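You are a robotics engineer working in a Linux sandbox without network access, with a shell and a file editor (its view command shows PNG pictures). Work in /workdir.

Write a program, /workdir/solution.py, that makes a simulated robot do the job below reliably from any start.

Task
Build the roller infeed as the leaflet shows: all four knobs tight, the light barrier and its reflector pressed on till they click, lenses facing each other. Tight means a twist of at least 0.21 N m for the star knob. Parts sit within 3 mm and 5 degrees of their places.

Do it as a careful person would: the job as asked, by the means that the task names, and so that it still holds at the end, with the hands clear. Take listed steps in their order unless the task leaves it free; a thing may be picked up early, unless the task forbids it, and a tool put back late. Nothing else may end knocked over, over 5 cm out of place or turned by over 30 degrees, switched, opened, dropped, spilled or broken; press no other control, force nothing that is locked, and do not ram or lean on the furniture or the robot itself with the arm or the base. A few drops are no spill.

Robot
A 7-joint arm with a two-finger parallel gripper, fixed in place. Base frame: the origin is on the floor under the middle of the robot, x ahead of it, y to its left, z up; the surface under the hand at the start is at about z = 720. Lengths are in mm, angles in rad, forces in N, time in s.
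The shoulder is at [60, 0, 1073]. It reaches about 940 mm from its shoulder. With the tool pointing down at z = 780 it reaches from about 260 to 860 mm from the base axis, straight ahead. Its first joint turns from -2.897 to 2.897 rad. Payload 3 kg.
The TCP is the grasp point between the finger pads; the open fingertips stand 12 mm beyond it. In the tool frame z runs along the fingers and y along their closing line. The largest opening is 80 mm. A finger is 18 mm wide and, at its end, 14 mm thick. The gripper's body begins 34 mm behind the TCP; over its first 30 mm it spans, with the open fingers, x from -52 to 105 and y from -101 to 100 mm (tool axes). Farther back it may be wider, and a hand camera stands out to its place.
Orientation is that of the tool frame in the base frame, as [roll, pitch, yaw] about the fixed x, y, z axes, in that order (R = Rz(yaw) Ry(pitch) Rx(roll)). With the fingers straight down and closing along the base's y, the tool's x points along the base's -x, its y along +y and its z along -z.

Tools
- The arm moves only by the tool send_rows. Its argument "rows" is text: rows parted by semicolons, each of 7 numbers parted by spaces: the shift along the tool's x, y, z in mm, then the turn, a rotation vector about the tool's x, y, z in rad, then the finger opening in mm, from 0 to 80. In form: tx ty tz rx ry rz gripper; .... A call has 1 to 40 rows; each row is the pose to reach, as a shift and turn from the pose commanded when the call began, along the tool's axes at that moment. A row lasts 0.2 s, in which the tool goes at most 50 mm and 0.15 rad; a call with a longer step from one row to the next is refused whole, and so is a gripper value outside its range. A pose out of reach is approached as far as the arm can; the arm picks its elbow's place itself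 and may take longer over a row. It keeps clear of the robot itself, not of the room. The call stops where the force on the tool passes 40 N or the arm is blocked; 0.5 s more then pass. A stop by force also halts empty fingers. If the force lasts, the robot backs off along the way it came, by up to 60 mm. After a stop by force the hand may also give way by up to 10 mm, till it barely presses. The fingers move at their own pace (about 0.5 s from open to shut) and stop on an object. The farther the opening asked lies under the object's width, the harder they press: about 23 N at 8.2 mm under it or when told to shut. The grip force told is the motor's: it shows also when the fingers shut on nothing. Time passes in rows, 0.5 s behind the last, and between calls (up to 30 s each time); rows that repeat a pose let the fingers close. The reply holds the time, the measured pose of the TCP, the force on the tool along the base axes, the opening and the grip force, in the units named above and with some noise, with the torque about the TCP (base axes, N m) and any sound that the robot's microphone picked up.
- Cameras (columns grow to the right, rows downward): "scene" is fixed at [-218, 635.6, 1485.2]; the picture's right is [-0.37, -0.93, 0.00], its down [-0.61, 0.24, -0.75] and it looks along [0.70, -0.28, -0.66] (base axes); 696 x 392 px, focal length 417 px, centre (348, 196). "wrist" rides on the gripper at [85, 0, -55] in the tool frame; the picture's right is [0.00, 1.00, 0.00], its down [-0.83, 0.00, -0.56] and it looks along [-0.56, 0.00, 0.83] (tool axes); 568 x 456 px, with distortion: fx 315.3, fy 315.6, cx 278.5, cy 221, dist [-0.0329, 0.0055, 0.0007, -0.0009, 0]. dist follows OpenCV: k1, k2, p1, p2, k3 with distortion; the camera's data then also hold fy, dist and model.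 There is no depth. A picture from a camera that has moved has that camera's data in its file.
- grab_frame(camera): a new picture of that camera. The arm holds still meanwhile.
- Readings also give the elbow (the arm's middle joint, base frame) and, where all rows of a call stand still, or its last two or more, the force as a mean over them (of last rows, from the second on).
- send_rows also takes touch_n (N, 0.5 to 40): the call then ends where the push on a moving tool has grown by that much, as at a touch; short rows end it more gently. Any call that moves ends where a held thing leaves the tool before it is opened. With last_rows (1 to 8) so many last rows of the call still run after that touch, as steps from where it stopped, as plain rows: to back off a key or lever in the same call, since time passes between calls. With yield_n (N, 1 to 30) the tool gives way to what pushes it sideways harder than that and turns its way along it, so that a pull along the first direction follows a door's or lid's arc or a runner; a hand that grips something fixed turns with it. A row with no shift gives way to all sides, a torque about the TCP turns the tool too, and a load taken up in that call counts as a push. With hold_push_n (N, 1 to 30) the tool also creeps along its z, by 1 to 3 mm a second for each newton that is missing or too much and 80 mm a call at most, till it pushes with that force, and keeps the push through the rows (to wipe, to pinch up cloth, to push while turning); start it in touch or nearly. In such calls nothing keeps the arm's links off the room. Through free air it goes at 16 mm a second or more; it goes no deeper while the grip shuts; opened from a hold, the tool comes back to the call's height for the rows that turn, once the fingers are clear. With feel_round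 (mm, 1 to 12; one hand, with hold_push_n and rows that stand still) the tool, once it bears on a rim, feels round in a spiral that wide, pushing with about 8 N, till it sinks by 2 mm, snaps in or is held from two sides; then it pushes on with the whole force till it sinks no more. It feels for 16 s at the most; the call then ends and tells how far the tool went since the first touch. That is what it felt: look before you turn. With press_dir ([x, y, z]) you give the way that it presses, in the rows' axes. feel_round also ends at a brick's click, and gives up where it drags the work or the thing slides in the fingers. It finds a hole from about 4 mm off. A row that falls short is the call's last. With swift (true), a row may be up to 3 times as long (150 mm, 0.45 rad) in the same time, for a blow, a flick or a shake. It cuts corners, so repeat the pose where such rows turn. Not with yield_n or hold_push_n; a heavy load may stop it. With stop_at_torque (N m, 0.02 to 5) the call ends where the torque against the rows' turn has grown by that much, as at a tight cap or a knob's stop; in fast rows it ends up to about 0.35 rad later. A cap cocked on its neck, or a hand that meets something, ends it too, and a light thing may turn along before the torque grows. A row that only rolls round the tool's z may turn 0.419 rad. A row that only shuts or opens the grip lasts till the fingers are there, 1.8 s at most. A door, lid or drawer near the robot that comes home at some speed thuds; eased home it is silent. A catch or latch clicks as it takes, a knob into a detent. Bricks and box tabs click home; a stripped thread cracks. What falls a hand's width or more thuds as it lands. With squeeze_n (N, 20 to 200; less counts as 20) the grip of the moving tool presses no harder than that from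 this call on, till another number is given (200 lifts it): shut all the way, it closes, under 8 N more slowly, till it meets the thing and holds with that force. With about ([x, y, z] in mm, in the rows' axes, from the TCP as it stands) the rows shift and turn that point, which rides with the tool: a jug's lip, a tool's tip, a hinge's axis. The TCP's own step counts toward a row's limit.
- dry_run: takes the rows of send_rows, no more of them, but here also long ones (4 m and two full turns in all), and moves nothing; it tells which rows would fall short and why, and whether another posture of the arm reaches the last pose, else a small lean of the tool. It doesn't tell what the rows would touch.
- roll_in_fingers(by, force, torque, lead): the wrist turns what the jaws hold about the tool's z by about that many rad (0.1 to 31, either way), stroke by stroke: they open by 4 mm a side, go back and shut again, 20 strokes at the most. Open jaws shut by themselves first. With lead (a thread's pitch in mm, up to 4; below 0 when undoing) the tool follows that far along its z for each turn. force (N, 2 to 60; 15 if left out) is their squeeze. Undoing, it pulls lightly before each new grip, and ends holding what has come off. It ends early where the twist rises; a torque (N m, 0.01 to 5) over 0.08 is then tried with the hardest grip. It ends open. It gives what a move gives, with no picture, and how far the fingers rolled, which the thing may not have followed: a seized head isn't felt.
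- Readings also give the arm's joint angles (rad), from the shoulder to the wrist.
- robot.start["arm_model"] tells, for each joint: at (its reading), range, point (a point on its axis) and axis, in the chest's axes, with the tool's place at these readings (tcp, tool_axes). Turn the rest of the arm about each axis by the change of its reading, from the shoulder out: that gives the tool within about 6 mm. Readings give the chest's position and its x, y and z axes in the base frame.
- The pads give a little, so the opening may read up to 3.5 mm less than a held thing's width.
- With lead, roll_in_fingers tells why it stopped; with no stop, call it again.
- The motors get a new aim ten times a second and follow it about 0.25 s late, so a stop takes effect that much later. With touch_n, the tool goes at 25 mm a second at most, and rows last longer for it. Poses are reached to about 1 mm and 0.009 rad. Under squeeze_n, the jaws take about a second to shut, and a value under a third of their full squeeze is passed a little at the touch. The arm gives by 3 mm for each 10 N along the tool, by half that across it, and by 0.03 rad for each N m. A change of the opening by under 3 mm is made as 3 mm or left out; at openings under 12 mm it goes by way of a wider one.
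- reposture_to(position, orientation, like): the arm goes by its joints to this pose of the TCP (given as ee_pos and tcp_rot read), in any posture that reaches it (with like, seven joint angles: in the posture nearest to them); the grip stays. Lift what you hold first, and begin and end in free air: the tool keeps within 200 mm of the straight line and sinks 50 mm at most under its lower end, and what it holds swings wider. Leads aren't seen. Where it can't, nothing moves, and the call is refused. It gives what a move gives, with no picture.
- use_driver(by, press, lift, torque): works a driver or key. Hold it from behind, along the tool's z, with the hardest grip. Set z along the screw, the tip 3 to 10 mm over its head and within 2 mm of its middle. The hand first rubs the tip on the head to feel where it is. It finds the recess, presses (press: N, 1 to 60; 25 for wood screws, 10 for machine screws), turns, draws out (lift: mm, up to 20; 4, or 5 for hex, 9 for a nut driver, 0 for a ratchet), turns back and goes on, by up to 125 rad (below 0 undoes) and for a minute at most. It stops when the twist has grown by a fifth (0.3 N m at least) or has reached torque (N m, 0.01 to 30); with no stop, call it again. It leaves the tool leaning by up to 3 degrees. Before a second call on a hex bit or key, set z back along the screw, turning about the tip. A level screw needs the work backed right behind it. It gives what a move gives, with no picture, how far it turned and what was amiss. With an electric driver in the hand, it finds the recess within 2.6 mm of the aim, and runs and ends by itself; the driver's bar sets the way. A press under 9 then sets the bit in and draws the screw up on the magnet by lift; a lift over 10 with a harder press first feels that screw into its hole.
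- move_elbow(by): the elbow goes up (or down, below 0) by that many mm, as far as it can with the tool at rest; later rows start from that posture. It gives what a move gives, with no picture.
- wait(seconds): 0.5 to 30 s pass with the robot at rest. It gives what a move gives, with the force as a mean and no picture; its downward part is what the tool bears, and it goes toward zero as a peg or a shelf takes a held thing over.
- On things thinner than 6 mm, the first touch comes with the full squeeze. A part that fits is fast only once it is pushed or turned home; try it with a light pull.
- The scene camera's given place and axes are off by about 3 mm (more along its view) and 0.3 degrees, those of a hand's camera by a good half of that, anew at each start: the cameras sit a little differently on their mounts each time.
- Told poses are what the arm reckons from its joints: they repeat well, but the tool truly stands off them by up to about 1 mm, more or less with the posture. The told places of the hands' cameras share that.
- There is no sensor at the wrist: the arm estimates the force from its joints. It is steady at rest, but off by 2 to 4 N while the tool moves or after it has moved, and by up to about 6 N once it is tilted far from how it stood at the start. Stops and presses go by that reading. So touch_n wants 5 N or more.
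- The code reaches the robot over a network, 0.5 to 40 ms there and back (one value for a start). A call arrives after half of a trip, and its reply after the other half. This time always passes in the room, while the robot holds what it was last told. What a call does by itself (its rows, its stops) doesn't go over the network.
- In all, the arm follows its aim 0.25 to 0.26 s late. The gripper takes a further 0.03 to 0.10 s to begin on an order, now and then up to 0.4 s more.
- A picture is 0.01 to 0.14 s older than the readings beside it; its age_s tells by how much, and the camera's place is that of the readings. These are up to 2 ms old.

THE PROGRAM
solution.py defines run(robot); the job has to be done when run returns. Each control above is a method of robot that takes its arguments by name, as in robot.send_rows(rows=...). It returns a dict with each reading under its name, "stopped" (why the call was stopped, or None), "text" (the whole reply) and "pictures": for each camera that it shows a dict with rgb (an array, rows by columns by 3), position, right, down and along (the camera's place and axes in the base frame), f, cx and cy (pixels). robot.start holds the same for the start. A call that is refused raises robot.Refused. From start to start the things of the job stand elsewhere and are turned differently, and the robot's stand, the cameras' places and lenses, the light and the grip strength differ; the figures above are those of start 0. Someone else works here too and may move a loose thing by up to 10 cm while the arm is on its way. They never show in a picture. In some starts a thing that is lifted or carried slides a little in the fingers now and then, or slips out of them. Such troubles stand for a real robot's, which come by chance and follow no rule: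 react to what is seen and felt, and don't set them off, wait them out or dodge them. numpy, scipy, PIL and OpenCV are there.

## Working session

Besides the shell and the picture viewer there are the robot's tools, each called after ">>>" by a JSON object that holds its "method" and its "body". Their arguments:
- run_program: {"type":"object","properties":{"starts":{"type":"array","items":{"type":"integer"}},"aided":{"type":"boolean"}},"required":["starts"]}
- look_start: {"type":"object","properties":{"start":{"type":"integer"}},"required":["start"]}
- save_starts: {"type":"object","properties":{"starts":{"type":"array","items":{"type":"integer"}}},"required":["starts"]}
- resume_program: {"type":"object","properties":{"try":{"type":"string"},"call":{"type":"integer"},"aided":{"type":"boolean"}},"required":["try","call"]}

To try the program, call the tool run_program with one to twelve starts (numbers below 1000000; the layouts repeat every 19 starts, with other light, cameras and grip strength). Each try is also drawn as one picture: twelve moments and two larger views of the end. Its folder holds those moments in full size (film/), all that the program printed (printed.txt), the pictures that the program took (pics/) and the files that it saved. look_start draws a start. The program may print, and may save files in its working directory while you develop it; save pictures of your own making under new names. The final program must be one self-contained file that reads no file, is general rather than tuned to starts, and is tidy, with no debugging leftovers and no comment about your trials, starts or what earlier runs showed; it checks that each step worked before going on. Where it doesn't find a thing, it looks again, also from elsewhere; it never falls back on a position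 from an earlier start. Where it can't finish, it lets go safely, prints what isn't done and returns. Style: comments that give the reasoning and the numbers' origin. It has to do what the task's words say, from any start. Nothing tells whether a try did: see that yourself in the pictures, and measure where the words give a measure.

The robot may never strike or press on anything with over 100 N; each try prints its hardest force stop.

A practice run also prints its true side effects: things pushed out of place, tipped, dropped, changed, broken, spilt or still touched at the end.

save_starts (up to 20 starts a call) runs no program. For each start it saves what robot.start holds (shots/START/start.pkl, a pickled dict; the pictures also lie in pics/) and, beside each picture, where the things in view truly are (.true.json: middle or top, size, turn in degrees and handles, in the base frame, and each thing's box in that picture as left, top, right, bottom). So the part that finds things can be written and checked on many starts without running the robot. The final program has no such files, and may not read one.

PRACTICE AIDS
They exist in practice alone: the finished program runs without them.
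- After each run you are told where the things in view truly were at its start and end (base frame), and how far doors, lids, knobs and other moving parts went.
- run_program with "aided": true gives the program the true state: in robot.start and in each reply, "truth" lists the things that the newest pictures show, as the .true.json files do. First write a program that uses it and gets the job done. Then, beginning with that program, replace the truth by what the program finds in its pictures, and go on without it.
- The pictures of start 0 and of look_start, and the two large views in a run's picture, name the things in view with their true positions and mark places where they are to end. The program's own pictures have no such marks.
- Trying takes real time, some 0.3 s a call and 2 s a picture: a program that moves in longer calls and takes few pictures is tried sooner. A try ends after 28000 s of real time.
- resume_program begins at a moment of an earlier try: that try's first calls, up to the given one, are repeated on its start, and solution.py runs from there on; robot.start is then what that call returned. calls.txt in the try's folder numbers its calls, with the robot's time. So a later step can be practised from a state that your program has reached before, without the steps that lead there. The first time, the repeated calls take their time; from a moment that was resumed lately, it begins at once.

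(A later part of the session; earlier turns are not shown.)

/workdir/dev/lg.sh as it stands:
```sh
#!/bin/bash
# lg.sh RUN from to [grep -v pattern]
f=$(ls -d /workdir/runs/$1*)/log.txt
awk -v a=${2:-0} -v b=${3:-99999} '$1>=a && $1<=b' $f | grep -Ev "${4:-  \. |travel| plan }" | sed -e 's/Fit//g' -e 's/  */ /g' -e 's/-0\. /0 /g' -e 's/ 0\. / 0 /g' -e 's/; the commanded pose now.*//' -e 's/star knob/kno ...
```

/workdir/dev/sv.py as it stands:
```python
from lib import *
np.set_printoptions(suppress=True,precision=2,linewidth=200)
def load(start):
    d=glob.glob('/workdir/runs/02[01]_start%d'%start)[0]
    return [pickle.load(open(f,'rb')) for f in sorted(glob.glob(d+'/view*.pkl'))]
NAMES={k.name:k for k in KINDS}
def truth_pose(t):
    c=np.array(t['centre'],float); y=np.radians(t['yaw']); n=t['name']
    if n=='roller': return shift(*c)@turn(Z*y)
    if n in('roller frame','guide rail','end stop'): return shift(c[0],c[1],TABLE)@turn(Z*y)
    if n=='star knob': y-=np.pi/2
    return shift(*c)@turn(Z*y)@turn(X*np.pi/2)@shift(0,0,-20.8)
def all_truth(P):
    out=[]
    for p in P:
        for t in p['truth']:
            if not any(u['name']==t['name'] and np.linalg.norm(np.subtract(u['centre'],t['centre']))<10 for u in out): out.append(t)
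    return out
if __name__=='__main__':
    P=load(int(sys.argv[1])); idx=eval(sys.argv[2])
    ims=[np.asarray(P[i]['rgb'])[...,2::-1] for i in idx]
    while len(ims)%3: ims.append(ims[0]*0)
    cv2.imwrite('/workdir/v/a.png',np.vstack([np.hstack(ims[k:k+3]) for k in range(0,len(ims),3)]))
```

```bash
cd /workdir; W=260 dev/lg.sh 047_start137 800 880 "travel|XXX" | head -90; ls runs/047_start137/pics | tail -5; cat dev/rv.py
```

```text
800 . repo 1 [539.3, 101.1, 817.7] F [-1.5, -0.8, 1.4] Tz -0.1 gap 79.5 q3 0.03 
801 read_marks [reflector@[519.7 101.7 732.9] v792]  turned [0. 0 0.]
801 plan [[reflector@[519.7 101.7 732.9]] seat13] -> [reflector@[519.7 101.7 732.9] Move(hold [-5.66 0 39.16 0 2.36 0 ] w16 take 31.6 leave 31.6 goal [520. 100. 720. 0 0. 3.14] lean 45 stop)] 
802 . send 17 [519.8, 144.5, 763.2] F [0.6, -3.3, 3.6] Tz -0.09 gap 31.4 q3 -0.54 
803 confirm [reflector@[519.8 102.2 732.9] [v792 v803]] -> True [(0.96/169) (0.98/101)]x13 moved [ 0 -0.11 0.49 0 0 0 ] truth off [-0.2 0.2 -0.1] yaw 90.0 tilt 90
804 . send 8 {'touch_n': 8} [520.0, 120.6, 738.5] F [1.0, -2.0, 3.7] Tz -0.03 gap 31.4 q3 -0.55 
805 . send 3 {'squeeze_n': 200} [520.0, 120.7, 738.5] F [1.0, -2.0, 3.8] Tz -0.04 gap 15.7 q3 -0.55 
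806 . send 4 {'touch_n': 12} [519.8, 120.4, 752.2] F [-2.0, -2.7, 1.7] Tz 0.07 gap 15.7 q3 -0.56 
806 lift [14 Move(hold [-5.66 0 39.16 0 2.36 0 ] w16 take 31.6 leave 31.6 goal [520. 100. 720. 0 0. 3.14] lean 45 stop)] -> True 
807 . send 20 [524.7, 100.0, 777.2] F [-0.8, 0.8, 1.2] Tz 0.1 gap 15.7 q3 0.04 
808 see_hold [v808]  [(0.57/65) (0.93/68)]x2 slid [ 0.76 0.11 -0.1 0 0.07 0.01] truth off [ 1. -0.2 0 ] yaw -1.0 tilt 0
809 . send 3 {'touch_n': 15} [524.7, 99.4, 768.1] F [-2.7, 0.8, 2.6] Tz 0.14 gap 15.7 q3 0.04 
810 see_hold [v810]  [(0.93/69) (0.91/69)]x2 slid [ 0.05 -0.09 0.08 0 0 0 ] truth off [ 1.7 0.4 -0.9] yaw 0.0 tilt 4
811 . send 2 {'touch_n': 15} [525.6, 100.1, 768.0] F [-3.2, 0.8, 2.4] Tz 0.13 gap 15.7 q3 0.04 
812 . send 8 {'touch_n': 6} [525.5, 99.5, 760.4] F [0.0, 0.9, 2.7] Tz 0.17 gap 15.7 q3 0.04 stopped in row 7: touch
812 lower [[520. 100. 720. 0 0. 3.14] 1.50]  off [-0.56 0.47 0.65 0 0. 0 ]
813 . send 3 [525.6, 99.5, 760.4] F [0.0, 1.0, 1.9] Tz 0.19 gap 31.7 q3 0.04 
814 . send 6 [551.3, 99.8, 782.9] F [-3.1, 0.6, 0.1] Tz 0.0 gap 31.7 q3 0.05 
815 confirm [reflector@[521. 100.5 740.8] [v815]] -> True [(0.94/64) (0.91/65)]x13 moved [-0.98 -0.51 0 0. 0 -0.07] truth off [ 3. 0.5 -0.2] yaw 0.0 tilt 0
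815 plan [[] seat13]  
815 plan [[reflector@[521. 100.5 740.8]] seat13] -> [reflector@[521. 100.5 740.8] Move(hold [ 0 0. 33.5 2.22 2.22 0 ] w26 take 41.7 leave 35.7 goal [573.58 391.45 765.68 0 0. 2.46] lean 0 SEAT)] 
815 plan [[reflector@[521. 100.5 740.8]] seat13] -> [reflector@[521. 100.5 740.8] Move(hold [ 0 0. 33.5 2.22 2.22 0 ] w26 take 41.7 leave 35.7 goal [573.58 391.45 765.68 0 0. 2.46] lean 0 SEAT)] 
816 . send 17 [519.1, 84.1, 845.0] F [-0.4, 0.6, 0.3] Tz -0.07 gap 31.7 q3 -0.28 
817 . send 3 [519.1, 84.1, 845.0] F [-0.3, 0.6, 0.3] Tz -0.07 gap 80.0 q3 -0.28 
818 confirm [reflector@[517.5 99.8 740.8] [v818]] -> True [(1.00/72) (1.00/71)]x13 moved [ 3.42 0.98 0 0 0 0.07] truth off [-0.5 -0.2 -0.2] yaw 0.0 tilt 0
818 read_marks [reflector@[517.5 99.8 740.8] v818]  turned [0. 0 0.]
818 plan [[reflector@[517.5 99.8 740.8]] seat13] -> [reflector@[517.5 99.8 740.8] Move(hold [ 0 0. 33.5 2.22 2.22 0 ] w26 take 41.7 leave 35.7 goal [573.58 391.45 765.68 0 0. 2.46] lean 0 SEAT)] 
819 . send 3 [517.1, 99.8, 788.4] F [-0.6, -0.3, 3.1] Tz -0.02 gap 41.9 q3 -0.18 
820 confirm [reflector@[517.5 99.7 740.8] [v818 v820]] -> True [(0.99/178) (0.97/105)]x13 moved [-0.02 0.1 0 0 0 0 ] truth off [-0.5 -0.3 -0.2] yaw 0.0 tilt 0
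821 . send 9 {'touch_n': 8} [517.6, 100.4, 753.5] F [0.0, -1.4, 2.2] Tz -0.02 gap 41.9 q3 -0.12 
822 . send 3 {'squeeze_n': 200} [517.6, 100.4, 753.5] F [0.1, -1.4, 2.1] Tz -0.02 gap 25.6 q3 -0.12 
823 . send 4 {'touch_n': 12} [517.0, 100.2, 767.4] F [0.3, 0.8, 1.3] Tz -0.14 gap 25.6 q3 -0.14 
823 lift [14 Move(hold [ 0 0. 33.5 2.22 2.22 0 ] w26 take 41.7 leave 35.7 goal [573.58 391.45 765.68 0 0. 2.46] lean 0 SEAT)] -> True 
824 . send 19 [569.2, 251.8, 817.6] F [-1.1, -2.4, 2.4] Tz -0.1 gap 0.0 q3 -0.26 stopped in row 9: the held thing left the tool; the commanded pose is now the measured one
825 . send 6 {'touch_n': 15} [569.3, 252.0, 852.3] F [-0.6, -2.2, 0.5] Tz -0.08 gap 0.0 q3 -0.28 
826 . send 23 [560.6, 306.0, 933.4] F [-0.8, -1.2, 1.0] Tz -0.07 gap 0.0 q3 -0.70 
827 . repo 1 [560.7, 306.2, 933.6] F [-0.7, 0.6, 0.2] Tz -0.23 gap 0.0 q3 0.03 
828 . send 3 [560.6, 306.3, 933.4] F [-0.7, 0.6, 0.1] Tz -0.22 gap 80.0 q3 0.03 
830 . send 16 [516.8, 236.3, 934.0] F [0.0, 1.3, 1.6] Tz -0.17 gap 80.0 q3 0.15 
832 . send 26 [624.0, 253.1, 933.7] F [-2.0, -0.8, 2.3] Tz -0.18 gap 80.0 q3 0.43 
833 . repo 1 [623.6, 253.3, 933.9] F [-1.7, 0.0, -0.1] Tz -0.25 gap 80.0 q3 0.00 
834 confirm [light barrier@[556.8 65.8 729.8] [v829 v831 v834]] -> True [(0.97/143) (0.96/48)]x13 moved [-2.6 0 1.39 0 -0.07 0 ] truth off [-0.2 -0.2 -0.2] yaw -33.0 tilt 90
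834 review [[v829 v831 v834]]  1
834 find_missing [[v829 v831 v834] [[569.2 251.8 720. 0 0. 0 ] [480 480 72]]] -> True [(0.88/148) (0.38/155)]x6 missing []; last [('reflector@[544.5 258.1 727.8]', array([ 0., 1., -0.]), 'truth off [-0.5 0.1 -0.2] yaw 105.0 tilt 90')]
834 search [[569.2 251.8 817.6]]  
834 plan [[] seat13]  
834 plan [[reflector@[544.5 258.1 727.8]] seat13]  
834 plan [[reflector@[544.5 258.1 727.8]] seat13]  
835 . send 24 [529.7, 250.9, 831.3] F [-0.1, -1.2, 2.1] Tz -0.15 gap 80.0 q3 -0.38 
836 . repo 1 [529.2, 250.4, 831.7] F [-2.3, -2.3, 0.3] Tz -0.26 gap 80.0 q3 0.01 
837 confirm [reflector@[544.2 257.6 729.5] [v837]] -> True [(0.94/85) (0.94/86)]x13 moved [-0.53 1.91 -0.4 0.01 0 0.03] truth off [-0.8 -0.4 1.5] yaw 105.0 tilt 90
837 read_marks [reflector@[544.2 257.6 729.5] v837]  turned [0. 3.14 0 ]
837 plan [[reflector@[544.2 257.6 729.5]] seat13]  
838 . send 6 {'touch_n': 15} [530.9, 251.5, 866.6] F [-0.9, -1.2, 1.5] Tz -0.17 gap 80.0 q3 0.01 
839 . send 13 [508.8, 299.3, 933.9] F [0.0, -1.1, 1.5] Tz 0.09 gap 80.0 q3 -0.08 
841 . send 26 [567.9, 209.4, 933.5] F [-0.6, -0.3, 2.0] Tz -0.04 gap 80.0 q3 0.09 
843 . send 16 [590.7, 288.3, 934.3] F [-1.6, -1.8, 0.5] Tz 0.09 gap 80.0 q3 0.32 
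844 . repo 1 [590.8, 288.1, 934.0] F [0.2, -1.1, 2.3] Tz 0.04 gap 80.0 q3 -0.01 
845 confirm [light barrier@[556.5 65.2 729.8] [v845 v840]] -> True [(0.92/63) (0.94/34)]x13 moved [-0.2 0 -0.72 0 0.01 0 ] truth off [-0.5 -0.8 -0.2] yaw -33.0 tilt 90
845 confirm [reflector@[544.8 258.4 729.5] [v842 v845]] -> True [(0.92/104) (0.82/57)]x13 moved [-0.66 -0.01 -0.82 0 0 0. ] truth off [-0.2 0.4 1.5] yaw 105.0 tilt 90
845 review [[v840 v842 v845]]  2
845 find_missing [[v840 v842 v845] [[544.46 258.14 720. 0 0. 0 ] [480 480 72]]] -> True missing []; last [('reflector@[544.8 258.4 729.5]', array([-0.03, 1. , 0.01]), 'truth off [-0.2 0.4 1.5] yaw 105.0 tilt 90')]
845 search [[544.46 258.14 727.8 ]]  
845 plan [[] seat13]  
845 plan [[reflector@[544.8 258.4 729.5]] seat13]  
845 plan [[reflector@[544.8 258.4 729.5]] seat13]  
846 . send 28 [529.8, 251.4, 832.9] F [-0.6, -1.8, 2.1] Tz 0.02 gap 80.0 q3 -0.48 
847 . repo 1 [529.6, 250.7, 833.1] F [-0.2, -0.9, 1.1] Tz -0.05 gap 80.0 q3 0.01 
848 confirm [reflector@[544. 257.5 729.5] [v848]] -> True [(0.86/88) (0.97/86)]x13 moved [ 0.63 0.01 1.01 0 0 0. ] truth off [-1. -0.5 1.5] yaw 105.0 tilt 90
848 read_marks [reflector@[544. 257.5 729.5] v848]  turned [0. 0 0.]
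848 plan [[reflector@[544. 257.5 729.5]] seat13]  
848 plan [[reflector@[551.9 228.5 729.5]] seat13] -> [reflector@[551.9 228.5 729.5] Move(hold [ 2.59 9.66 20.75 1.56 -0.21 -0.21] w42 take 57.5 leave 57.5 goal [604.55 240.02 727.8 1.56 0.21 0.21] lean 15 stop)] 
848 plan [[reflector@[573. 265.4 729.5]] seat13] -> [reflector@[573. 265.4 729.5] Move(hold [ 6. 10.39 20.75 1.53 -0.41 -0.41] w42 take 57.5 leave 57.5 goal [574.55 210.02 727.8 1.56 0.21 0.21] lean 30 stop)] 
848 plan [[reflector@[562.9 280.8 729.5]] seat13] -> [reflector@[562.9 280.8 729.5] Move(hold [ 6. 10.39 20.75 1.53 -0.41 -0.41] w42 take 47.5 leave 57.5 goal [574.55 210.02 727.8 1.56 0.21 0.21] lean 30 stop)] 
849 . send 3 [529.7, 250.7, 833.2] F [-0.1, -0.9, 1.2] Tz -0.05 gap 0.0 q3 0.01 
850 . send 19 [543.3, 258.1, 764.8] F [-0.4, -1.3, 0.2] Tz 0.02 gap 0.0 q3 0.29 
851 . send 9 {'touch_n': 8} [543.1, 257.8, 753.0] F [-0.7, -1.2, 4.9] Tz 0.01 gap 0.0 q3 0.27 stopped in row 8: touch
852 . send 20 {'hold_push_n': 10} [560.1, 279.7, 752.5] F [-4.3, -5.3, 9.5] Tz 0.1 gap 0.0 q3 0.29 
853 . send 6 [560.4, 279.5, 785.3] F [0.2, 0.6, 0.3] Tz -0.34 gap 0.0 q3 0.32 
854 . send 3 [560.6, 279.5, 786.3] F [0.6, -1.0, -1.0] Tz -0.31 gap 9.9 q3 0.32 
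855 . send 6 {'touch_n': 15} [561.2, 279.8, 820.5] F [-1.2, -1.3, 0.8] Tz -0.27 gap 9.9 q3 0.36 
856 . send 15 [507.8, 218.5, 934.0] F [0.4, -0.2, 2.1] Tz -0.2 gap 9.9 q3 0.21 
857 . send 3 [507.8, 218.4, 933.8] F [0.5, -0.2, 2.4] Tz -0.18 gap 79.7 q3 0.21 
859 . send 16 [590.2, 227.1, 933.6] F [-0.4, -1.7, 2.1] Tz 0.04 gap 79.7 q3 0.31 
860 . repo 1 [589.6, 227.1, 933.7] F [-0.1, -0.7, 0.9] Tz -0.02 gap 79.7 q3 -0.00 
862 . send 11 [591.0, 287.3, 933.8] F [-0.2, -1.9, 1.7] Tz -0.03 gap 79.7 q3 0.23 
863 confirm [light barrier@[556.9 65.7 729.8] [v863 v858 v861]] -> True [(0.95/146) (1.00/58)]x13 moved [ 0.07 0 0.6 0 0 0 ] truth off [-0.1 -0.3 -0.2] yaw -33.0 tilt 90
863 confirm [reflector@[544.6 258.2 729.5] [v858 v861 v863]] -> True [(0.91/169) (0.81/57)]x13 moved [-0.73 -0.02 -0.76 0 0.01 0 ] truth off [-0.4 0.2 1.5] yaw 105.0 tilt 90
863 review [[v858 v861 v863]]  2
863 find_missing [[v858 v861 v863] [[544.83 258.37 720. 0 0. 0 ] [480 480 72]]] -> True missing []; last [('reflector@[544.6 258.2 729.5]', array([-0.03, 1. , 0.01]), 'truth off [-0.4 0.2 1.5] yaw 105.0 tilt 90')]
991_wrist.png
994_wrist.json
994_wrist.png
997_wrist.json
997_wrist.png
from sv import *
import time
def views_of(run):
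    d=glob.glob('/workdir/runs/%s*'%run)[0]; out={}
    with open(d+'/views.pkl','rb') as f:
        while True:
            try: p=pickle.load(f)
            except EOFError: break
            p['dir']=d; out[p['n']]=p
    for p,f in zip(list(out.values())[::-1],sorted(glob.glob(d+'/pics/*_wrist.png'),key=lambda f:-int(os.path.basename(f).split('_')[0]))): p['file']=f
    return out
def view_of(p):
    if 'rgb' not in p: p['rgb']=cv2.imread(p['file'])[...,::-1]
    c=Camera(); c.mount,c.tint=p['mount'],p['tint']; v=View(p,c,p['tool'],[(fingers(round(p['gap']),2),p['tool'])]); v.n=p['n']; return v
def things_of(p):
    L=[(NAMES[n].shape,T) for n,T in p['loose']]
    if p['held']: L[p['held'][0]]=(L[p['held'][0]][0],p['tool']@inverse(p['held'][1]))
    return [(FRAME,p['frame'])]+[(s.kind.shape,p['frame']@s.pose) for s in SEATS[:p['mounted']]]+L
if __name__=='__main__':
    A=views_of(sys.argv[1]); ims=[]; sc=float(sys.argv[3]) if len(sys.argv)>3 else 1.5
    for n in eval(sys.argv[2]):
        n=min(k for k in A if k>=n); v=view_of(A[n]); th=things_of(A[n]); im=draw(v,th if len(sys.argv)<5 else [],sc,th); cv2.putText(im,str(n),(5,20),0,0.7,(0,0,255),2); ims.append(im)
    mont(ims,min(len(ims),int(2000/(568*sc))),'/workdir/v/a.png')
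```

```bash
cd /workdir/dev; python rv.py 047_start137 "[837,845,848,863]" 1.6; cd ..; grep -E "hold_push_n|touch_n': 8" runs/047_start137/log.txt | awk '$1>840' | cut -c1-170
```

```text
 851 1403 1690   . send 9 {'touch_n': 8} [543.1, 257.8, 753.0] F [-0.7, -1.2, 4.9] Tz 0.01 gap 0.0 q3 0.27  stopped in row 8: the force on the tool changed by as much as 
 852 1407 1695   . send 20 {'hold_push_n': 10} [560.1, 279.7, 752.5] F [-4.3, -5.3, 9.5] Tz 0.1 gap 0.0 q3 0.29 
 869 1424 1732   . send 10 {'touch_n': 8} [543.5, 258.8, 752.9] F [0.0, -0.3, 3.9] Tz 0.12 gap 0.0 q3 0.28  stopped in row 10: the force on the tool changed by as much as
 870 1428 1736   . send 20 {'hold_push_n': 10} [560.7, 280.0, 752.6] F [-6.9, -7.0, 15.3] Tz 0.34 gap 0.0 q3 0.29 
 887 1446 1775   . send 10 {'touch_n': 8} [543.6, 257.9, 752.8] F [-0.3, -2.0, 4.3] Tz -0.01 gap 0.0 q3 0.28  stopped in row 9: the force on the tool changed by as much a
 888 1450 1780   . send 20 {'hold_push_n': 10} [560.8, 278.7, 752.6] F [-2.2, -6.5, 9.5] Tz 0.07 gap 0.0 q3 0.29 
 903 1467 1816   . send 10 {'touch_n': 8} [543.5, 258.2, 752.9] F [-1.9, -1.4, 3.3] Tz -0.21 gap 0.0 q3 0.22  stopped in row 9: the force on the tool changed by as much a
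 904 1471 1821   . send 19 {'hold_push_n': 10} [560.4, 278.6, 752.8] F [-5.7, -7.7, 14.4] Tz 0.27 gap 0.0 q3 0.24 
 919 1488 1861   . send 9 {'touch_n': 8} [542.1, 258.5, 752.8] F [0.6, -1.7, 3.7] Tz 0.27 gap 0.0 q3 0.07  stopped in row 9: the force on the tool changed by as much as w
 920 1491 1865   . send 19 {'hold_push_n': 10} [558.9, 279.6, 752.6] F [-4.7, -5.3, 9.0] Tz 0.25 gap 0.0 q3 0.08 
 938 1510 1908   . send 10 {'touch_n': 8} [542.1, 259.2, 752.9] F [0.3, -0.4, 4.3] Tz 0.01 gap 0.0 q3 0.27  stopped in row 10: the force on the tool changed by as much as
 939 1515 1913   . send 20 {'hold_push_n': 10} [559.5, 280.7, 752.7] F [-4.0, -5.6, 10.4] Tz 0.16 gap 0.0 q3 0.29 
 954 1532 1954   . send 9 {'touch_n': 8} [543.3, 258.3, 752.7] F [-0.9, -1.8, 10.1] Tz 0.17 gap 0.0 q3 0.16 
 955 1536 1958   . send 19 {'hold_push_n': 10} [560.4, 279.3, 752.9] F [-4.7, -7.1, 8.7] Tz 0.17 gap 0.0 q3 0.17 
 970 1552 1994   . send 10 {'touch_n': 8} [545.3, 257.1, 752.8] F [-0.9, -1.4, 3.2] Tz -0.12 gap 0.0 q3 0.11  stopped in row 10: the force on the tool changed by as much 
 971 1556 1999   . send 19 {'hold_push_n': 10} [562.8, 278.5, 752.5] F [-3.5, -6.4, 10.0] Tz 0.04 gap 0.0 q3 0.12 
 987 1573 2037   . send 10 {'touch_n': 8} [541.9, 259.3, 752.9] F [-0.2, -1.6, 3.3] Tz -0.15 gap 0.0 q3 0.26  stopped in row 10: the force on the tool changed by as much 
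 988 1577 2041   . send 19 {'hold_push_n': 10} [559.0, 280.6, 753.0] F [-4.3, -6.1, 8.0] Tz 0.22 gap 0.0 q3 0.28 
1005 1595 2085   . send 10 {'touch_n': 8} [541.4, 259.6, 752.7] F [-2.0, -1.5, 4.6] Tz 0.07 gap 0.0 q3 0.28  stopped in row 10: the force on the tool changed by as much a
1006 1599 2089   . send 19 {'hold_push_n': 10} [558.2, 281.5, 752.6] F [-2.6, -5.3, 7.3] Tz 0.01 gap 0.0 q3 0.29 
```

View /workdir/v/a.png

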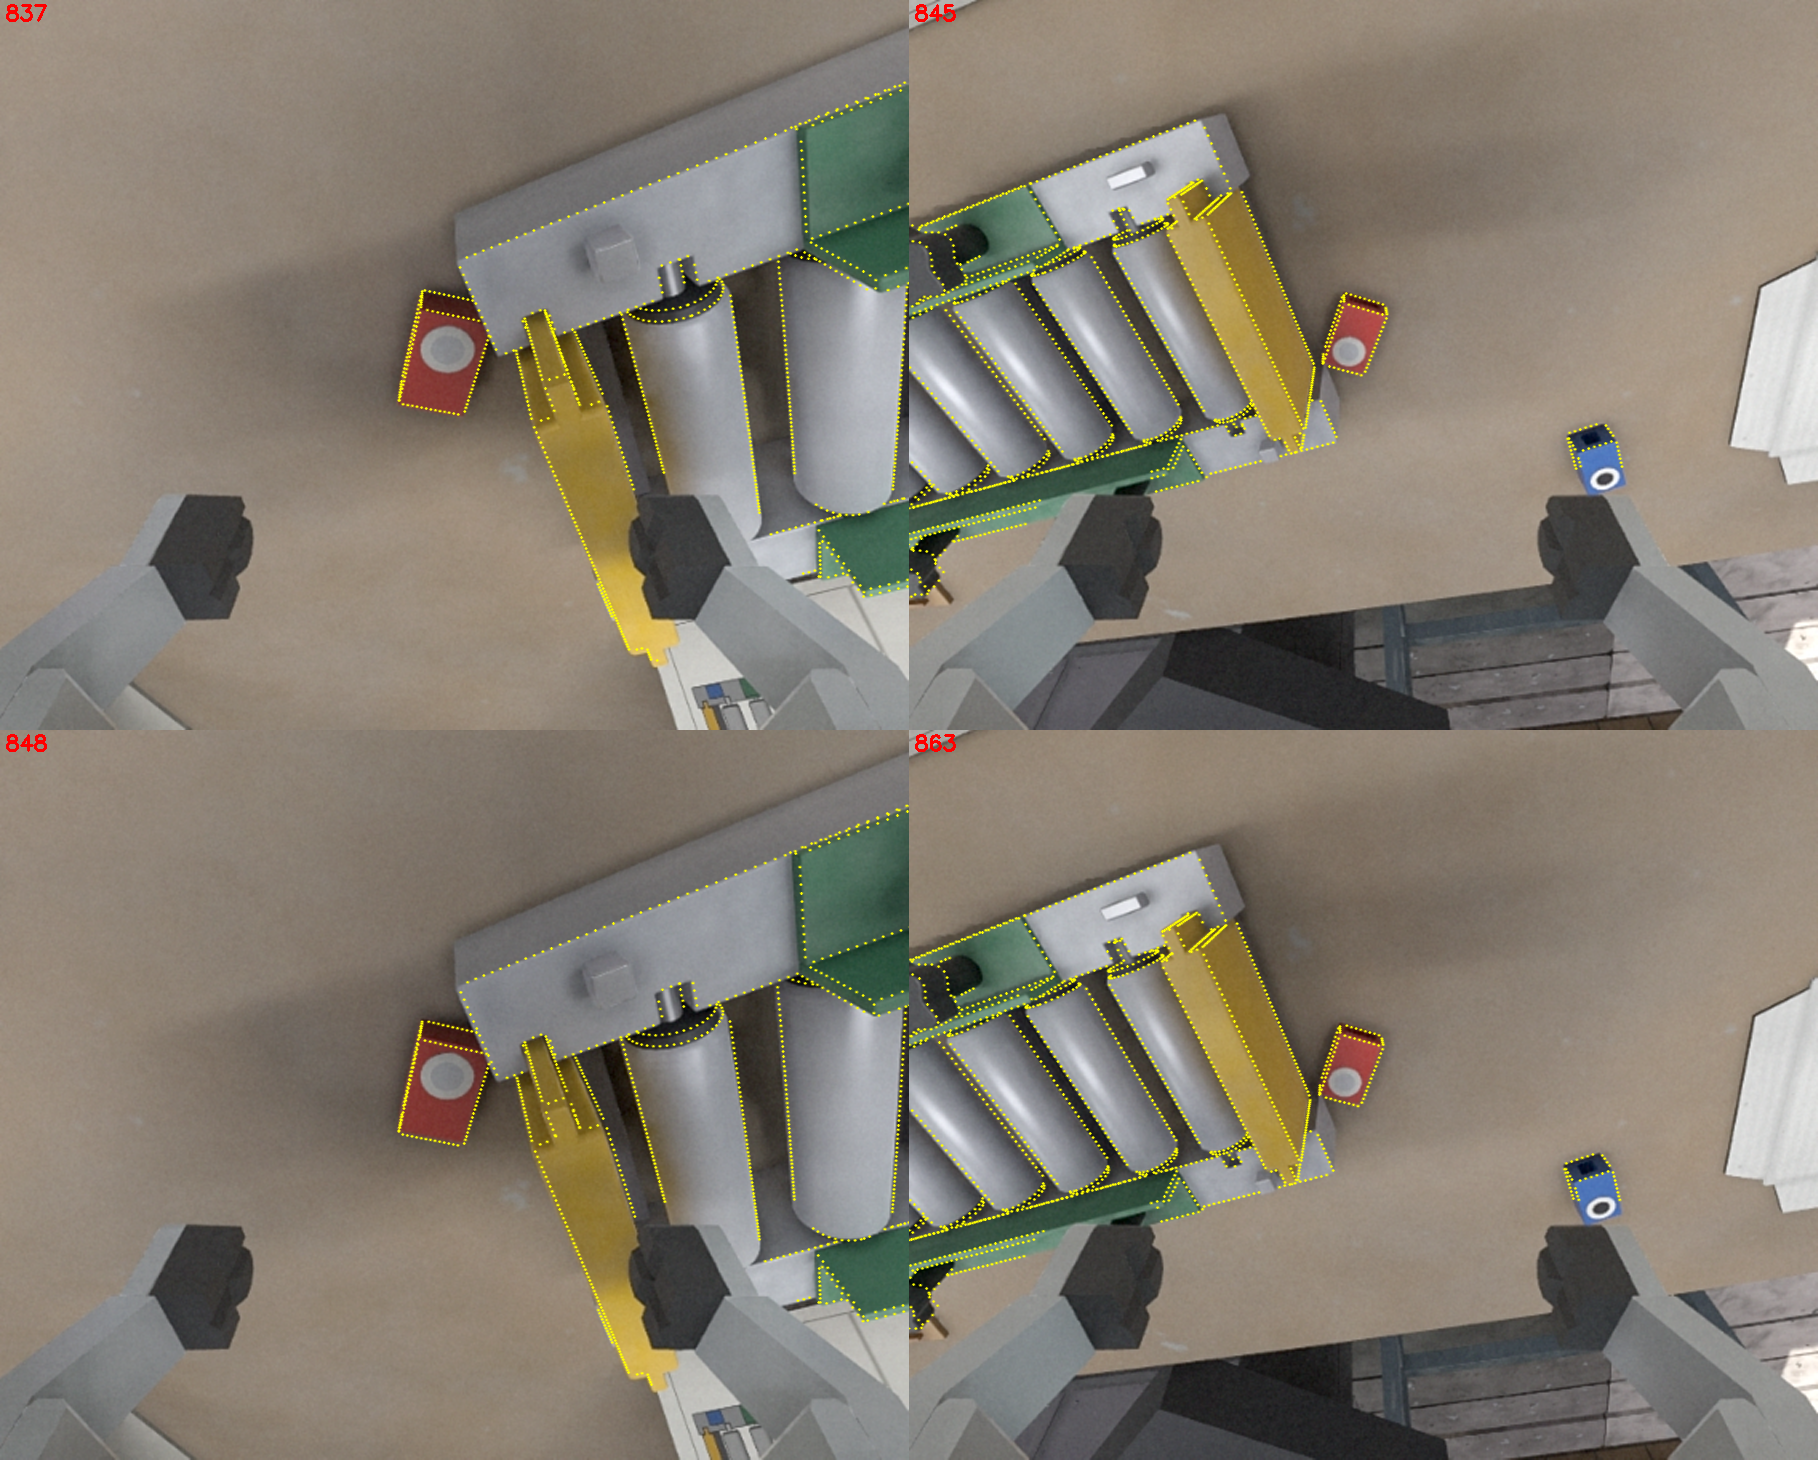

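```bash
cd /workdir; W=200 dev/lg.sh 047_start131 212 793 "travel| plan |send . .[0-9]|squeeze_n|stop_at_torque|send [0-9]* \[" | head -100
```

```text
212 confirm [guide rail@[365. 385.2 780.2] [v212]] -> True [(0.92/337) (0.91/334)]x13 moved [ 0.17 -0.21 0 0. 0 0 ] truth off [-1. 1.2 0.2] yaw 131.0 tilt 0
212 === FILL seat9 knob
213 . send 13 [706.5, 128.2, 837.9] F [-0.7, 0.8, 0.9] Tz -0.01 gap 19.9 q3 -0.14 
214 . send 3 [706.5, 128.1, 837.9] F [-0.7, 0.7, 1.0] Tz -0.01 gap 79.5 q3 -0.14 
215 confirm [knob@[701.3 145.1 734.1] [v215]] -> True [(0.91/98) (0.91/100)]x15 moved [-0.32 0 0.33 0 0 0. ] truth off [ 0.3 1.1 -0.9] yaw -73.0 tilt 90
216 . send 8 [688.8, 186.4, 763.0] F [-1.3, -1.0, 2.4] Tz 0.12 gap 47.5 q3 -0.54 
217 confirm [knob@[701.2 145.4 734.1] [v215 v217]] -> True [(0.85/244) (0.79/145)]x15 moved [ 0.05 0 0.38 0 0 0 ] truth off [ 0.2 1.4 -0.9] yaw -73.0 tilt 90
218 . send 8 {'touch_n': 8} [695.6, 163.1, 738.2] F [-1.3, 0.9, 3.3] Tz 0.0 gap 47.5 q3 -0.54 
220 . send 4 {'touch_n': 12} [695.5, 162.7, 752.5] F [-0.7, 1.5, 1.3] Tz -0.19 gap 31.1 q3 -0.54 
220 lift [14 Move(hold [ 0 4.24 39.24 1.76 1.76 -0.73] w31 take 47.0 leave 47 goal [670. 100. 720. 0 0 -2.85] lean 45 stop)] -> True 
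221 . send 15 [670.9, 96.0, 776.1] F [0.0, -1.7, 0.5] Tz -0.1 gap 31.1 q3 0.36 
222 see_hold [v222]  [(0.58/139) (0.61/118)]x16 slid [ 0.7 -0.21 0.72 0 0. 0 ] truth off [0 2. 0.6] yaw -73.0 tilt 0
223 . send 2 {'touch_n': 15} [670.6, 95.9, 768.2] F [-0.1, -1.1, 1.3] Tz -0.17 gap 31.1 q3 0.36 
224 see_hold [v224]  [(0.59/139) (0.66/141)]x16 slid [ 0.08 -0.13 0.07 0 0. 0 ] truth off [-0.2 1.8 -0.5] yaw -73.0 tilt 0
225 . send 2 {'touch_n': 15} [670.8, 95.8, 768.3] F [-0.5, -2.4, 1.5] Tz -0.19 gap 31.1 q3 0.36 
226 . send 8 {'touch_n': 6} [671.5, 95.4, 760.7] F [-1.1, -2.4, 2.4] Tz -0.28 gap 31.1 q3 0.36 stopped in row 7: touch
226 lower [[670. 100. 720. 0 0 -2.85] 1.50]  off [-0.56 0.7 0.38 0 0 0. ]
227 . send 3 [671.5, 95.4, 760.7] F [-0.9, -2.0, 2.1] Tz -0.28 gap 47.1 q3 0.36 
228 . send 6 [677.7, 71.2, 785.3] F [0.9, -2.3, 0.6] Tz -0.13 gap 47.1 q3 0.35 
229 confirm [knob@[670.9 98.1 741.3] [v229]] -> True [(0.77/145) (0.80/146)]x13 moved [-0.25 1.94 0.61 -0.01 0 -0.01] truth off [-0.1 0.1 0.3] yaw -73.0 tilt 0
230 . send 14 [657.8, 88.7, 845.0] F [-1.1, 0.4, 0.6] Tz -0.15 gap 47.1 q3 -0.20 
231 . send 3 [657.8, 88.7, 845.0] F [-1.1, 0.5, 0.7] Tz -0.15 gap 80.0 q3 -0.20 
232 confirm [knob@[670.2 100. 741.3] [v232]] -> True [(0.94/83) (0.90/86)]x13 moved [ 0.16 -2.07 -0.02 0 0 0.01] truth off [-0.8 2. 0.3] yaw -73.0 tilt 0
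233 . send 3 [670.2, 99.9, 794.1] F [-0.9, -0.4, 2.3] Tz -0.01 gap 47.0 q3 -0.15 
234 confirm [knob@[670.2 100.1 741.3] [v232 v234]] -> True [(0.88/204) (0.79/121)]x13 moved [-0.02 -0.05 0 0 0. 0 ] truth off [-0.8 2.1 0.3] yaw -73.0 tilt 0
235 . send 8 {'touch_n': 8} [669.9, 100.3, 759.7] F [-1.5, 0.0, 3.0] Tz -0.06 gap 47.0 q3 -0.13 
237 . send 4 {'touch_n': 12} [670.2, 99.8, 773.1] F [-0.7, 0.0, 1.0] Tz -0.04 gap 31.1 q3 -0.16 
237 lift [14 Move(hold [ 0 0. 39. 3.1 0.49 0 ] w31 take 47.0 leave 47 goal [432.85 536.61 770. 0 0 -2.11] lean 0 SEAT)] -> True 
237 free_turn [knob@[670.2 100.1 741.3] seat9] -> [1.59 1.43 1.28 1.12] 11
238 . send 29 [432.5, 537.1, 827.9] F [-0.2, 0.6, 1.5] Tz -0.06 gap 31.1 q3 0.11 
239 see_hold [v239]  [(0.67/125) (0.53/120)]x16 slid [-0.32 0.09 -0.27 0 0 0 ] truth off [-1.7 0.5 0.8] yaw -17.0 tilt 1
239 frame_in [v239] -> [445.98 404.1 719.71 0 0. -0.86] [(0.82/739) (0.82/739)]x1 d [-0.89 -0.06 -0.28 3.67 2.52 -0.73]
240 . send 3 {'touch_n': 15} [432.7, 536.8, 819.6] F [-1.9, -0.4, 1.4] Tz -0.07 gap 31.1 q3 0.11 
241 see_hold [v241]  [(0.72/126) (0.27/110)]x16 slid [-0.11 -0.1 -0.06 0 0 0 ] truth off [-1.4 0.4 0.5] yaw -17.0 tilt 1
241 frame_in [v241] -> [446.32 404.13 719.8 0.01 0 -0.86] [(0.79/730) (0.79/730)]x1 d [-0.69 0.21 -0.19 4.86 3.07 -0.7 ]
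242 . send 2 {'touch_n': 15} [432.7, 536.8, 819.5] F [-2.0, -0.2, 1.5] Tz -0.07 gap 31.1 q3 0.11 
243 . send 9 {'touch_n': 6} [432.7, 535.8, 815.5] F [-1.4, -0.9, 3.3] Tz -0.09 gap 31.1 q3 0.11 stopped in row 4: touch
243 lower [[432.57 537.01 770.52 0 0. -1.87] 6.50]  off [ 0.39 0.09 6.23 0 0 0 ]
245 . send 12 [432.5, 535.9, 815.2] F [1.4, -4.0, 3.0] Tz -0.02 gap 31.1 q3 -0.18 
245 start_thread [[432.57 537.01 770.52 0 0. -1.87] [1.59 1.43 1.28 1.12]] -> True 
246 . send 3 [432.6, 535.8, 815.3] F [-0.7, 0.2, 2.6] Tz 0.02 gap 47.1 q3 -0.17 
247 . send 6 [430.7, 537.6, 850.6] F [-1.9, -0.8, 1.2] Tz -0.03 gap 47.1 q3 -0.18 
248 confirm [knob@[433. 536.6 795.7] [v248]] -> True [(0.87/113) (0.88/113)]x11 moved [ 0.59 -0.39 -1.48 0.01 -0.01 0 ] truth off [ 0 1.6 -0.3] yaw -107.0 tilt 0
248 free_turn [knob@[433. 536.6 795.7] seat9] -> [1.59 1.43 1.28 1.12] 11
249 . send 12 [432.8, 537.3, 836.9] F [-0.8, -0.7, 0.7] Tz 0.01 gap 47.1 q3 0.07 
250 see_star [knob@[432.9 536.7 795.9] seat9] -> 5.20 [(0.85/121) (0.84/122)]x6 yaw 19 truth off [-0.1 1.7 -0.1] yaw -107.0 tilt 0
251 . send 2 [432.8, 537.3, 837.1] F [-0.4, -1.4, 0.7] Tz -0.03 gap 47.1 q3 0.07 
252 . send 6 {'touch_n': 10} [432.9, 537.1, 811.9] F [0.4, 0.2, 2.4] Tz 0.04 gap 47.1 q3 0.07 
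253 . send 1 [432.9, 537.1, 812.0] F [0.4, 0.4, 2.4] Tz 0.04 gap 47.1 q3 0.07 
254 . send 2 [432.9, 537.1, 812.0] F [0.4, 0.3, 2.4] Tz 0.04 gap 47.1 q3 0.07 
257 . send 3 [432.4, 537.5, 812.1] F [-0.2, -0.2, 0.6] Tz 0.04 gap 46.2 q3 -0.07 
258 . send 5 [432.8, 537.6, 812.3] F [-1.0, -0.5, 2.9] Tz -0.05 gap 46.2 q3 0.06 
259 . send 2 [432.6, 536.7, 812.1] F [-0.4, -0.2, 2.2] Tz -0.02 gap 46.2 q3 0.07 
262 . send 3 [432.2, 536.1, 812.2] F [-1.3, 0.4, 1.4] Tz -0.07 gap 46.2 q3 -0.05 
263 . send 5 [432.6, 536.5, 812.3] F [0.0, -1.9, 1.2] Tz -0.11 gap 46.2 q3 0.05 
264 . send 2 [432.7, 536.3, 812.2] F [-0.1, -1.5, 1.1] Tz -0.08 gap 46.2 q3 0.05 
267 . send 3 [433.1, 536.3, 812.0] F [-2.5, -0.2, 1.9] Tz -0.03 gap 46.2 q3 -0.06 
268 . send 5 [433.1, 536.5, 812.1] F [-0.6, -0.6, 2.0] Tz -0.14 gap 46.2 q3 0.07 
269 . send 2 [432.9, 536.7, 812.3] F [-1.0, -0.6, 0.7] Tz -0.04 gap 46.2 q3 0.07 
272 . send 3 [432.4, 536.2, 812.2] F [-0.4, 0.3, 1.7] Tz 0.02 gap 46.2 q3 -0.07 
273 . send 5 [432.9, 536.8, 812.3] F [-0.2, -0.7, 1.0] Tz 0.03 gap 46.2 q3 0.06 
274 . send 2 [432.8, 536.9, 812.3] F [-0.2, -0.6, 1.0] Tz 0.04 gap 46.2 q3 0.06 
277 . send 3 [432.8, 536.3, 812.3] F [-0.3, -0.4, 0.8] Tz -0.05 gap 46.2 q3 -0.05 
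278 . send 5 [433.0, 536.7, 812.0] F [0.1, -0.5, 1.3] Tz -0.05 gap 46.2 q3 0.06 
279 . send 2 [433.1, 536.7, 812.1] F [-0.5, -0.5, 1.1] Tz -0.05 gap 46.2 q3 0.06 
282 . send 3 [432.8, 537.0, 812.0] F [-0.5, -1.0, 0.7] Tz -0.13 gap 46.2 q3 -0.06 
283 . send 5 [432.9, 536.8, 811.7] F [0.5, 0.4, 1.1] Tz -0.11 gap 46.2 q3 0.07 
284 . send 2 [432.7, 536.9, 811.8] F [0.5, 0.4, 1.1] Tz -0.11 gap 46.2 q3 0.07 
287 . send 3 [432.4, 536.2, 811.9] F [0.3, -0.5, 1.3] Tz 0.01 gap 46.2 q3 -0.07 
288 . send 5 [432.8, 536.0, 812.1] F [0.1, -1.2, 1.5] Tz -0.02 gap 46.2 q3 0.07 
289 . send 2 [432.0, 536.6, 811.9] F [0.5, 0.3, 1.7] Tz -0.01 gap 46.2 q3 0.06 
292 . send 3 [432.9, 537.4, 811.9] F [0.1, -0.5, 2.2] Tz -0.07 gap 46.2 q3 -0.05 
293 . send 5 [432.7, 537.0, 812.0] F [0.0, -0.2, 2.0] Tz 0.07 gap 46.2 q3 0.05 
294 . send 2 [433.0, 536.9, 812.0] F [0.1, -0.4, 2.0] Tz 0.08 gap 46.2 q3 0.05 
297 . send 3 [433.3, 536.7, 811.9] F [-1.1, -0.2, 2.2] Tz -0.15 gap 46.2 q3 -0.06 
298 . send 5 [433.0, 536.5, 812.3] F [-0.4, -0.1, 2.3] Tz -0.11 gap 46.2 q3 0.07 
299 . send 2 [432.7, 536.6, 812.1] F [-0.4, -0.4, 2.5] Tz -0.11 gap 46.2 q3 0.07 
302 . send 3 [433.1, 536.4, 812.0] F [-1.2, -0.6, 1.8] Tz -0.03 gap 46.2 q3 -0.07 
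303 . send 5 [433.1, 537.0, 812.2] F [-1.2, 0.7, 1.2] Tz -0.06 gap 46.2 q3 0.06 
304 . send 2 [433.0, 536.9, 812.0] F [-1.3, 0.6, 1.2] Tz -0.04 gap 46.2 q3 0.06 
307 . send 3 [433.2, 536.6, 811.9] F [-0.6, 0.4, 1.0] Tz -0.04 gap 46.2 q3 -0.05 
308 . send 5 [433.3, 536.5, 812.0] F [-0.1, -1.2, 1.2] Tz 0.0 gap 46.2 q3 0.05 
309 . send 2 [432.9, 536.9, 812.1] F [-0.9, -0.2, 1.0] Tz 0.03 gap 46.2 q3 0.05 
312 . send 3 [433.3, 536.6, 812.0] F [-1.1, -0.7, 1.8] Tz -0.02 gap 46.2 q3 -0.06 
313 . send 5 [433.2, 535.9, 812.0] F [-0.7, -0.7, 1.9] Tz -0.02 gap 46.2 q3 0.07 
314 . send 2 [433.0, 536.2, 812.1] F [-0.6, -0.6, 1.9] Tz -0.01 gap 46.2 q3 0.07 
317 . send 3 [432.7, 537.2, 812.1] F [-0.6, -1.1, 1.8] Tz -0.02 gap 46.2 q3 -0.07 
318 . send 5 [432.8, 536.3, 812.5] F [-0.8, -0.5, 1.2] Tz -0.12 gap 46.2 q3 0.06 
319 . send 2 [432.9, 536.3, 812.4] F [-1.4, -0.2, 0.9] Tz -0.11 gap 46.2 q3 0.06 
322 . send 3 [433.0, 536.1, 812.4] F [-1.3, 0.0, 1.4] Tz -0.06 gap 46.2 q3 -0.05 
323 . send 5 [432.8, 536.5, 812.2] F [-1.9, 0.5, 1.3] Tz -0.07 gap 46.2 q3 0.05 
324 . send 2 [432.8, 536.4, 812.0] F [-2.1, 0.2, 1.0] Tz -0.06 gap 46.2 q3 0.05 
327 . send 3 [433.1, 536.4, 812.0] F [-1.2, 0.3, 1.4] Tz -0.1 gap 46.2 q3 -0.06 
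328 . send 5 [433.1, 536.6, 811.9] F [-0.8, 1.5, 0.6] Tz -0.08 gap 46.2 q3 0.07 
329 . send 2 [433.0, 536.7, 812.0] F [-0.3, 1.0, 0.8] Tz -0.07 gap 46.2 q3 0.07 
332 . send 3 [433.3, 536.4, 812.0] F [-0.9, -0.7, 1.2] Tz -0.03 gap 46.2 q3 -0.06 
333 . send 5 [433.9, 536.3, 812.3] F [-0.4, 0.8, 1.3] Tz -0.15 gap 46.2 q3 0.07 
334 . send 2 [432.5, 536.6, 812.2] F [-0.6, 0.4, 0.5] Tz -0.12 gap 46.2 q3 0.06 
337 . send 3 [432.5, 536.7, 812.1] F [-1.4, -0.3, 3.0] Tz 0.01 gap 46.2 q3 -0.05 
338 . send 5 [432.1, 536.9, 812.1] F [-0.5, -1.0, 1.5] Tz 0.01 gap 46.2 q3 0.05 
```

```bash
cd /workdir; grep -n "blocked\|no way" runs/047_start138/log.txt | cut -c1-250; n=$(grep -m1 "blocked" runs/047_start138/log.txt | awk '{print $1}'); W=230 dev/lg.sh 047_start138 $((n-8)) $((n+14)) "XXX"
```

```text
657: 471  887  925   . send 17  [576.5, 39.1, 774.2] F [-1.7, 0.1, 5.3] Tz -0.16 gap 30.9 q3 -0.85  hardest press of base, trunk or arm so far: 33 N stops so far: 1 stopped in row 17: the arm was blocked; the commanded pose is now the measured one
658: 471  887  925 travel [[576.58  43.51 773.96   2.24  -0.94   1.29] star knob@[580.4  39.7 734.1] [[ 0.    5.2  38.    1.58 -1.58  0.91] [ 0.    4.9  38.43  1.58 -1.58  0.91] 31 0.75]] RAISED Setback('stopped in row 17: the arm was blocked; the co
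661: 472  891  930 travel [[578.49  35.34 773.96  -1.86  -1.36  -1.08] star knob@[579.7  37.5 756.2] [[ 0.    5.2  38.    1.58 -1.58  0.91] [ 0.    4.9  38.43  1.58 -1.58  0.91] 31 0.75]] RAISED Refused('it found no way there; nothing moved') []
463 . send 3 [575.4, 23.0, 837.6] F [-2.1, 0.2, 2.5] Tz -0.08 gap 46.8 q3 0.05 
463 travel [[575.23 23.39 837.71 1.88 -2.47 0.04]]  err [ 0.33 -0.27 0.12 -4.5 -4.42 3.41]
464 . send 3 [575.4, 23.1, 837.7] F [-2.1, 0.1, 1.9] Tz -0.17 gap 79.8 q3 0.05 
465 confirm [knob@[580.4 39.7 734.1] [v465]] -> True [(0.85/94) (0.87/93)]x15 moved [-0.09 0 0.18 0 0 0 ] truth off [ 1.4 -0.3 -0.9] yaw 74.0 tilt 90
465 plan [[knob@[580.4 39.7 734.1]] seat11] -> [knob@[580.4 39.7 734.1] Move(hold [ 0 5.2 38. 1.58 -1.58 0.91] w31 take 47.0 leave 47 goal [580. 40. 720. 0 0. 0.77] lean 60 stop)] 
466 . send 6 [570.5, 6.2, 769.6] F [-0.3, -0.4, 1.7] Tz 0.07 gap 46.8 q3 0.65 
466 travel [[570.99 6.15 769.6 -1.62 2.15 0.44]]  err [ 0.08 0.49 -0.04 -0.67 -1.38 -1.87]
467 confirm [knob@[580.4 39.7 734.1] [v465 v467]] -> True [(0.87/187) (0.86/91)]x15 moved [-0.02 0 -0.02 0 0 0 ] truth off [ 1.4 -0.3 -0.9] yaw 74.0 tilt 90
468 . send 9 {'touch_n': 8} [575.3, 22.7, 739.0] F [-1.1, -0.2, 2.5] Tz 0.13 gap 46.8 q3 0.63 
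469 . send 3 {'squeeze_n': 200} [575.2, 22.7, 738.9] F [-1.1, -0.2, 2.6] Tz 0.13 gap 30.9 q3 0.63 
470 . send 4 {'touch_n': 12} [575.3, 22.8, 752.6] F [-1.2, -1.0, 0.9] Tz -0.02 gap 30.9 q3 0.63 
470 lift [14 Move(hold [ 0 5.2 38. 1.58 -1.58 0.91] w31 take 47.0 leave 47 goal [580. 40. 720. 0 0. 0.77] lean 60 stop)] -> True 
471 . send 17 [576.5, 39.1, 774.2] F [-1.7, 0.1, 5.3] Tz -0.16 gap 30.9 q3 -0.85 hardest press of base, trunk or arm so far: 33 N stops so far: 1 stopped in row 17: the arm was blocked; the commanded pose is now the measured one
471 travel [[576.58 43.51 773.96 2.24 -0.94 1.29] knob@[580.4 39.7 734.1] [[ 0 5.2 38. 1.58 -1.58 0.91] [ 0 4.9 38.43 1.58 -1.58 0.91] 31 0.75]] RAISED Setback('stopped in row 17: the arm was blocked; the commanded pose is now the
471 plan [[knob@[579.7 37.5 756.2]] seat11 0] -> [knob@[579.7 37.5 756.2] Move(hold [ 0 4.9 38.43 1.58 -1.58 0.91] w31 take None leave 47 goal [580. 40. 720. 0 0. 2.83] lean 60 stop)] 
472 . send 21 [540.8, 31.2, 1079.9] F [-1.4, 0.3, 3.3] Tz -0.05 gap 30.9 q3 -1.92 hardest press of base, trunk or arm so far: 33 N stops so far: 1
472 travel [[578.49 35.34 773.96 -1.86 -1.36 -1.08] knob@[579.7 37.5 756.2] [[ 0 5.2 38. 1.58 -1.58 0.91] [ 0 4.9 38.43 1.58 -1.58 0.91] 31 0.75]] RAISED Refused('it found no way there; nothing moved') []
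473 . send 14 [460.7, 263.0, 1079.9] F [0.0, -0.4, 1.4] Tz -0.04 gap 30.9 q3 -1.93 hardest press of base, trunk or arm so far: 33 N stops so far: 1
473 travel [[ 460.98 263.85 1080. 0.9 -3.01 0 ] knob@[579.7 37.5 756.2] [[ 0 5.2 38. 1.58 -1.58 0.91] [ 0 4.9 38.43 1.58 -1.58 0.91] 31 0.75]]  err [ 0.5 -0.5 0.1 -4.5 -4.5 0.38]
475 . send 11 [326.3, 398.8, 1079.8] F [-0.9, 0.7, 0.6] Tz -0.1 gap 30.9 q3 -2.11 hardest press of base, trunk or arm so far: 33 N stops so far: 1
475 travel [[ 326.58 399.17 1080. 1.48 -2.77 0 ] knob@[579.7 37.5 756.2] [[ 0 5.2 38. 1.58 -1.58 0.91] [ 0 4.9 38.43 1.58 -1.58 0.91] 31 0.75]]  err [ 0.46 0.03 0.2 -1.59 -3. -0.61]
476 plan [[knob@[ 333.5 409.6 1066.7]] seat11 0] -> [knob@[ 333.5 409.6 1066.7] Move(hold [ 0 4.9 38.43 1.58 -1.58 0.91] w31 take None leave 47 goal [490. 130. 720. 0 0 -2.68] lean 60 stop)] 
477 . send 24 [492.9, 125.7, 773.7] F [-0.8, -2.2, 0.0] Tz -0.02 gap 30.9 q3 -1.19 hardest press of base, trunk or arm so far: 33 N stops so far: 1
477 travel [[492.17 125.61 773.96 -1.14 -1.84 -0.66] knob@[ 333.5 409.6 1066.7] [[ 0 5.2 38. 1.58 -1.58 0.91] [ 0 4.9 38.43 1.58 -1.58 0.91] 31 0.75]]  err [-0.35 0.5 -0.08 -3.75 4.22 -4.5 ]
478 see_hold [v478]  [(0.98/56) (0.99/90)]x2 slid [-1.14 -0.26 -1.62 0 0. 0 ] truth off [ 0.4 -0.7 -1.2] yaw -63.0 tilt 0
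479 . send 2 {'touch_n': 15} [492.2, 127.1, 767.2] F [-0.1, -1.6, 0.4] Tz -0.02 gap 30.9 q3 -1.17 hardest press of base, trunk or arm so far: 33 N stops so far: 1
480 see_hold [v480]  [(0.98/56) (0.99/90)]x2 slid [ 0.05 0.22 0.16 0 0 0 ] truth off [ 0.9 -1.1 -0.7] yaw -63.0 tilt 0
481 . send 2 {'touch_n': 15} [492.2, 127.2, 767.2] F [-0.1, -1.6, 0.3] Tz -0.02 gap 30.9 q3 -1.17 hardest press of base, trunk or arm so far: 33 N stops so far: 1
482 . send 8 {'touch_n': 6} [492.6, 126.8, 758.3] F [-1.0, -2.4, 2.5] Tz -0.16 gap 30.9 q3 -1.15 hardest press of base, trunk or arm so far: 33 N stops so far: 1 stopped in row 7: touch
482 lower [[490. 130. 720. 0 0 -2.68] 1.50]  off [-0.83 1.01 -0.34 0 0 0 ]
483 . send 3 [492.1, 128.0, 758.1] F [-1.1, -2.2, 1.9] Tz -0.09 gap 47.1 q3 -1.15 hardest press of base, trunk or arm so far: 33 N stops so far: 1
484 . send 6 [505.6, 100.6, 775.0] F [-1.1, -1.2, 0.8] Tz -0.17 gap 47.1 q3 -1.19 hardest press of base, trunk or arm so far: 33 N stops so far: 1
485 confirm [knob@[490.9 129.5 740.7] [v485]] -> True [(0.95/92) (0.95/92)]x13 moved [-0.52 0.87 0 0 0 0. ] truth off [ 0.9 -0.5 -0.3] yaw -63.0 tilt 0
485 plan [[] seat11]  
485 plan [[knob@[490.9 129.5 740.7] knob@[669.8 63.7 734.1]] seat11] -> [knob@[490.9 129.5 740.7] Move(hold [ 0 0. 39. 3.1 0.49 0 ] w31 take 47.0 leave 47 goal [325.23 428.42 770.04 0 0. -2.16] lean 0 SEAT)] 
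485 plan [[knob@[490.9 129.5 740.7]] seat11] -> [knob@[490.9 129.5 740.7] Move(hold [ 0 0. 39. 3.1 0.49 0 ] w31 take 47.0 leave 47 goal [325.23 428.42 770.04 0 0. -2.16] lean 0 SEAT)] 
```

```bash
cd /workdir; sed -n '470,475p' runs/047_start138/calls.txt | cut -c1-600; ls runs/047_start138/ runs/047_start138/film; grep -l "hardest press" runs/*/log.txt; grep -h -o "hardest press of base, trunk or arm so far: [0-9]* N" runs/*/log.txt | sort | uniq -c
```

```text
470 921.1 s send_rows
471 925.0 s send_rows
472 929.9 s send_rows
473 933.2 s send_rows
474 933.2 s grab_frame
475 936.6 s send_rows
runs/047_start138/:
calls.txt
film
film.png
log.txt
pics
printed.txt
solution.py
state00.pkl
state01.pkl
state02.pkl
state03.pkl
state04.pkl
state05.pkl
state06.pkl
state07.pkl
state08.pkl
state09.pkl
state10.pkl
state11.pkl
state12.pkl
state13.pkl
state14.pkl
views.pkl

runs/047_start138/film:
00_0s.png
01_27s.png
02_116s.png
03_166s.png
04_261s.png
05_368s.png
06_575s.png
07_793s.png
08_979s.png
09_1147s.png
10_1414s.png
11_1615s.png
runs/047_start138/log.txt
    269 hardest press of base, trunk or arm so far: 33 N
```

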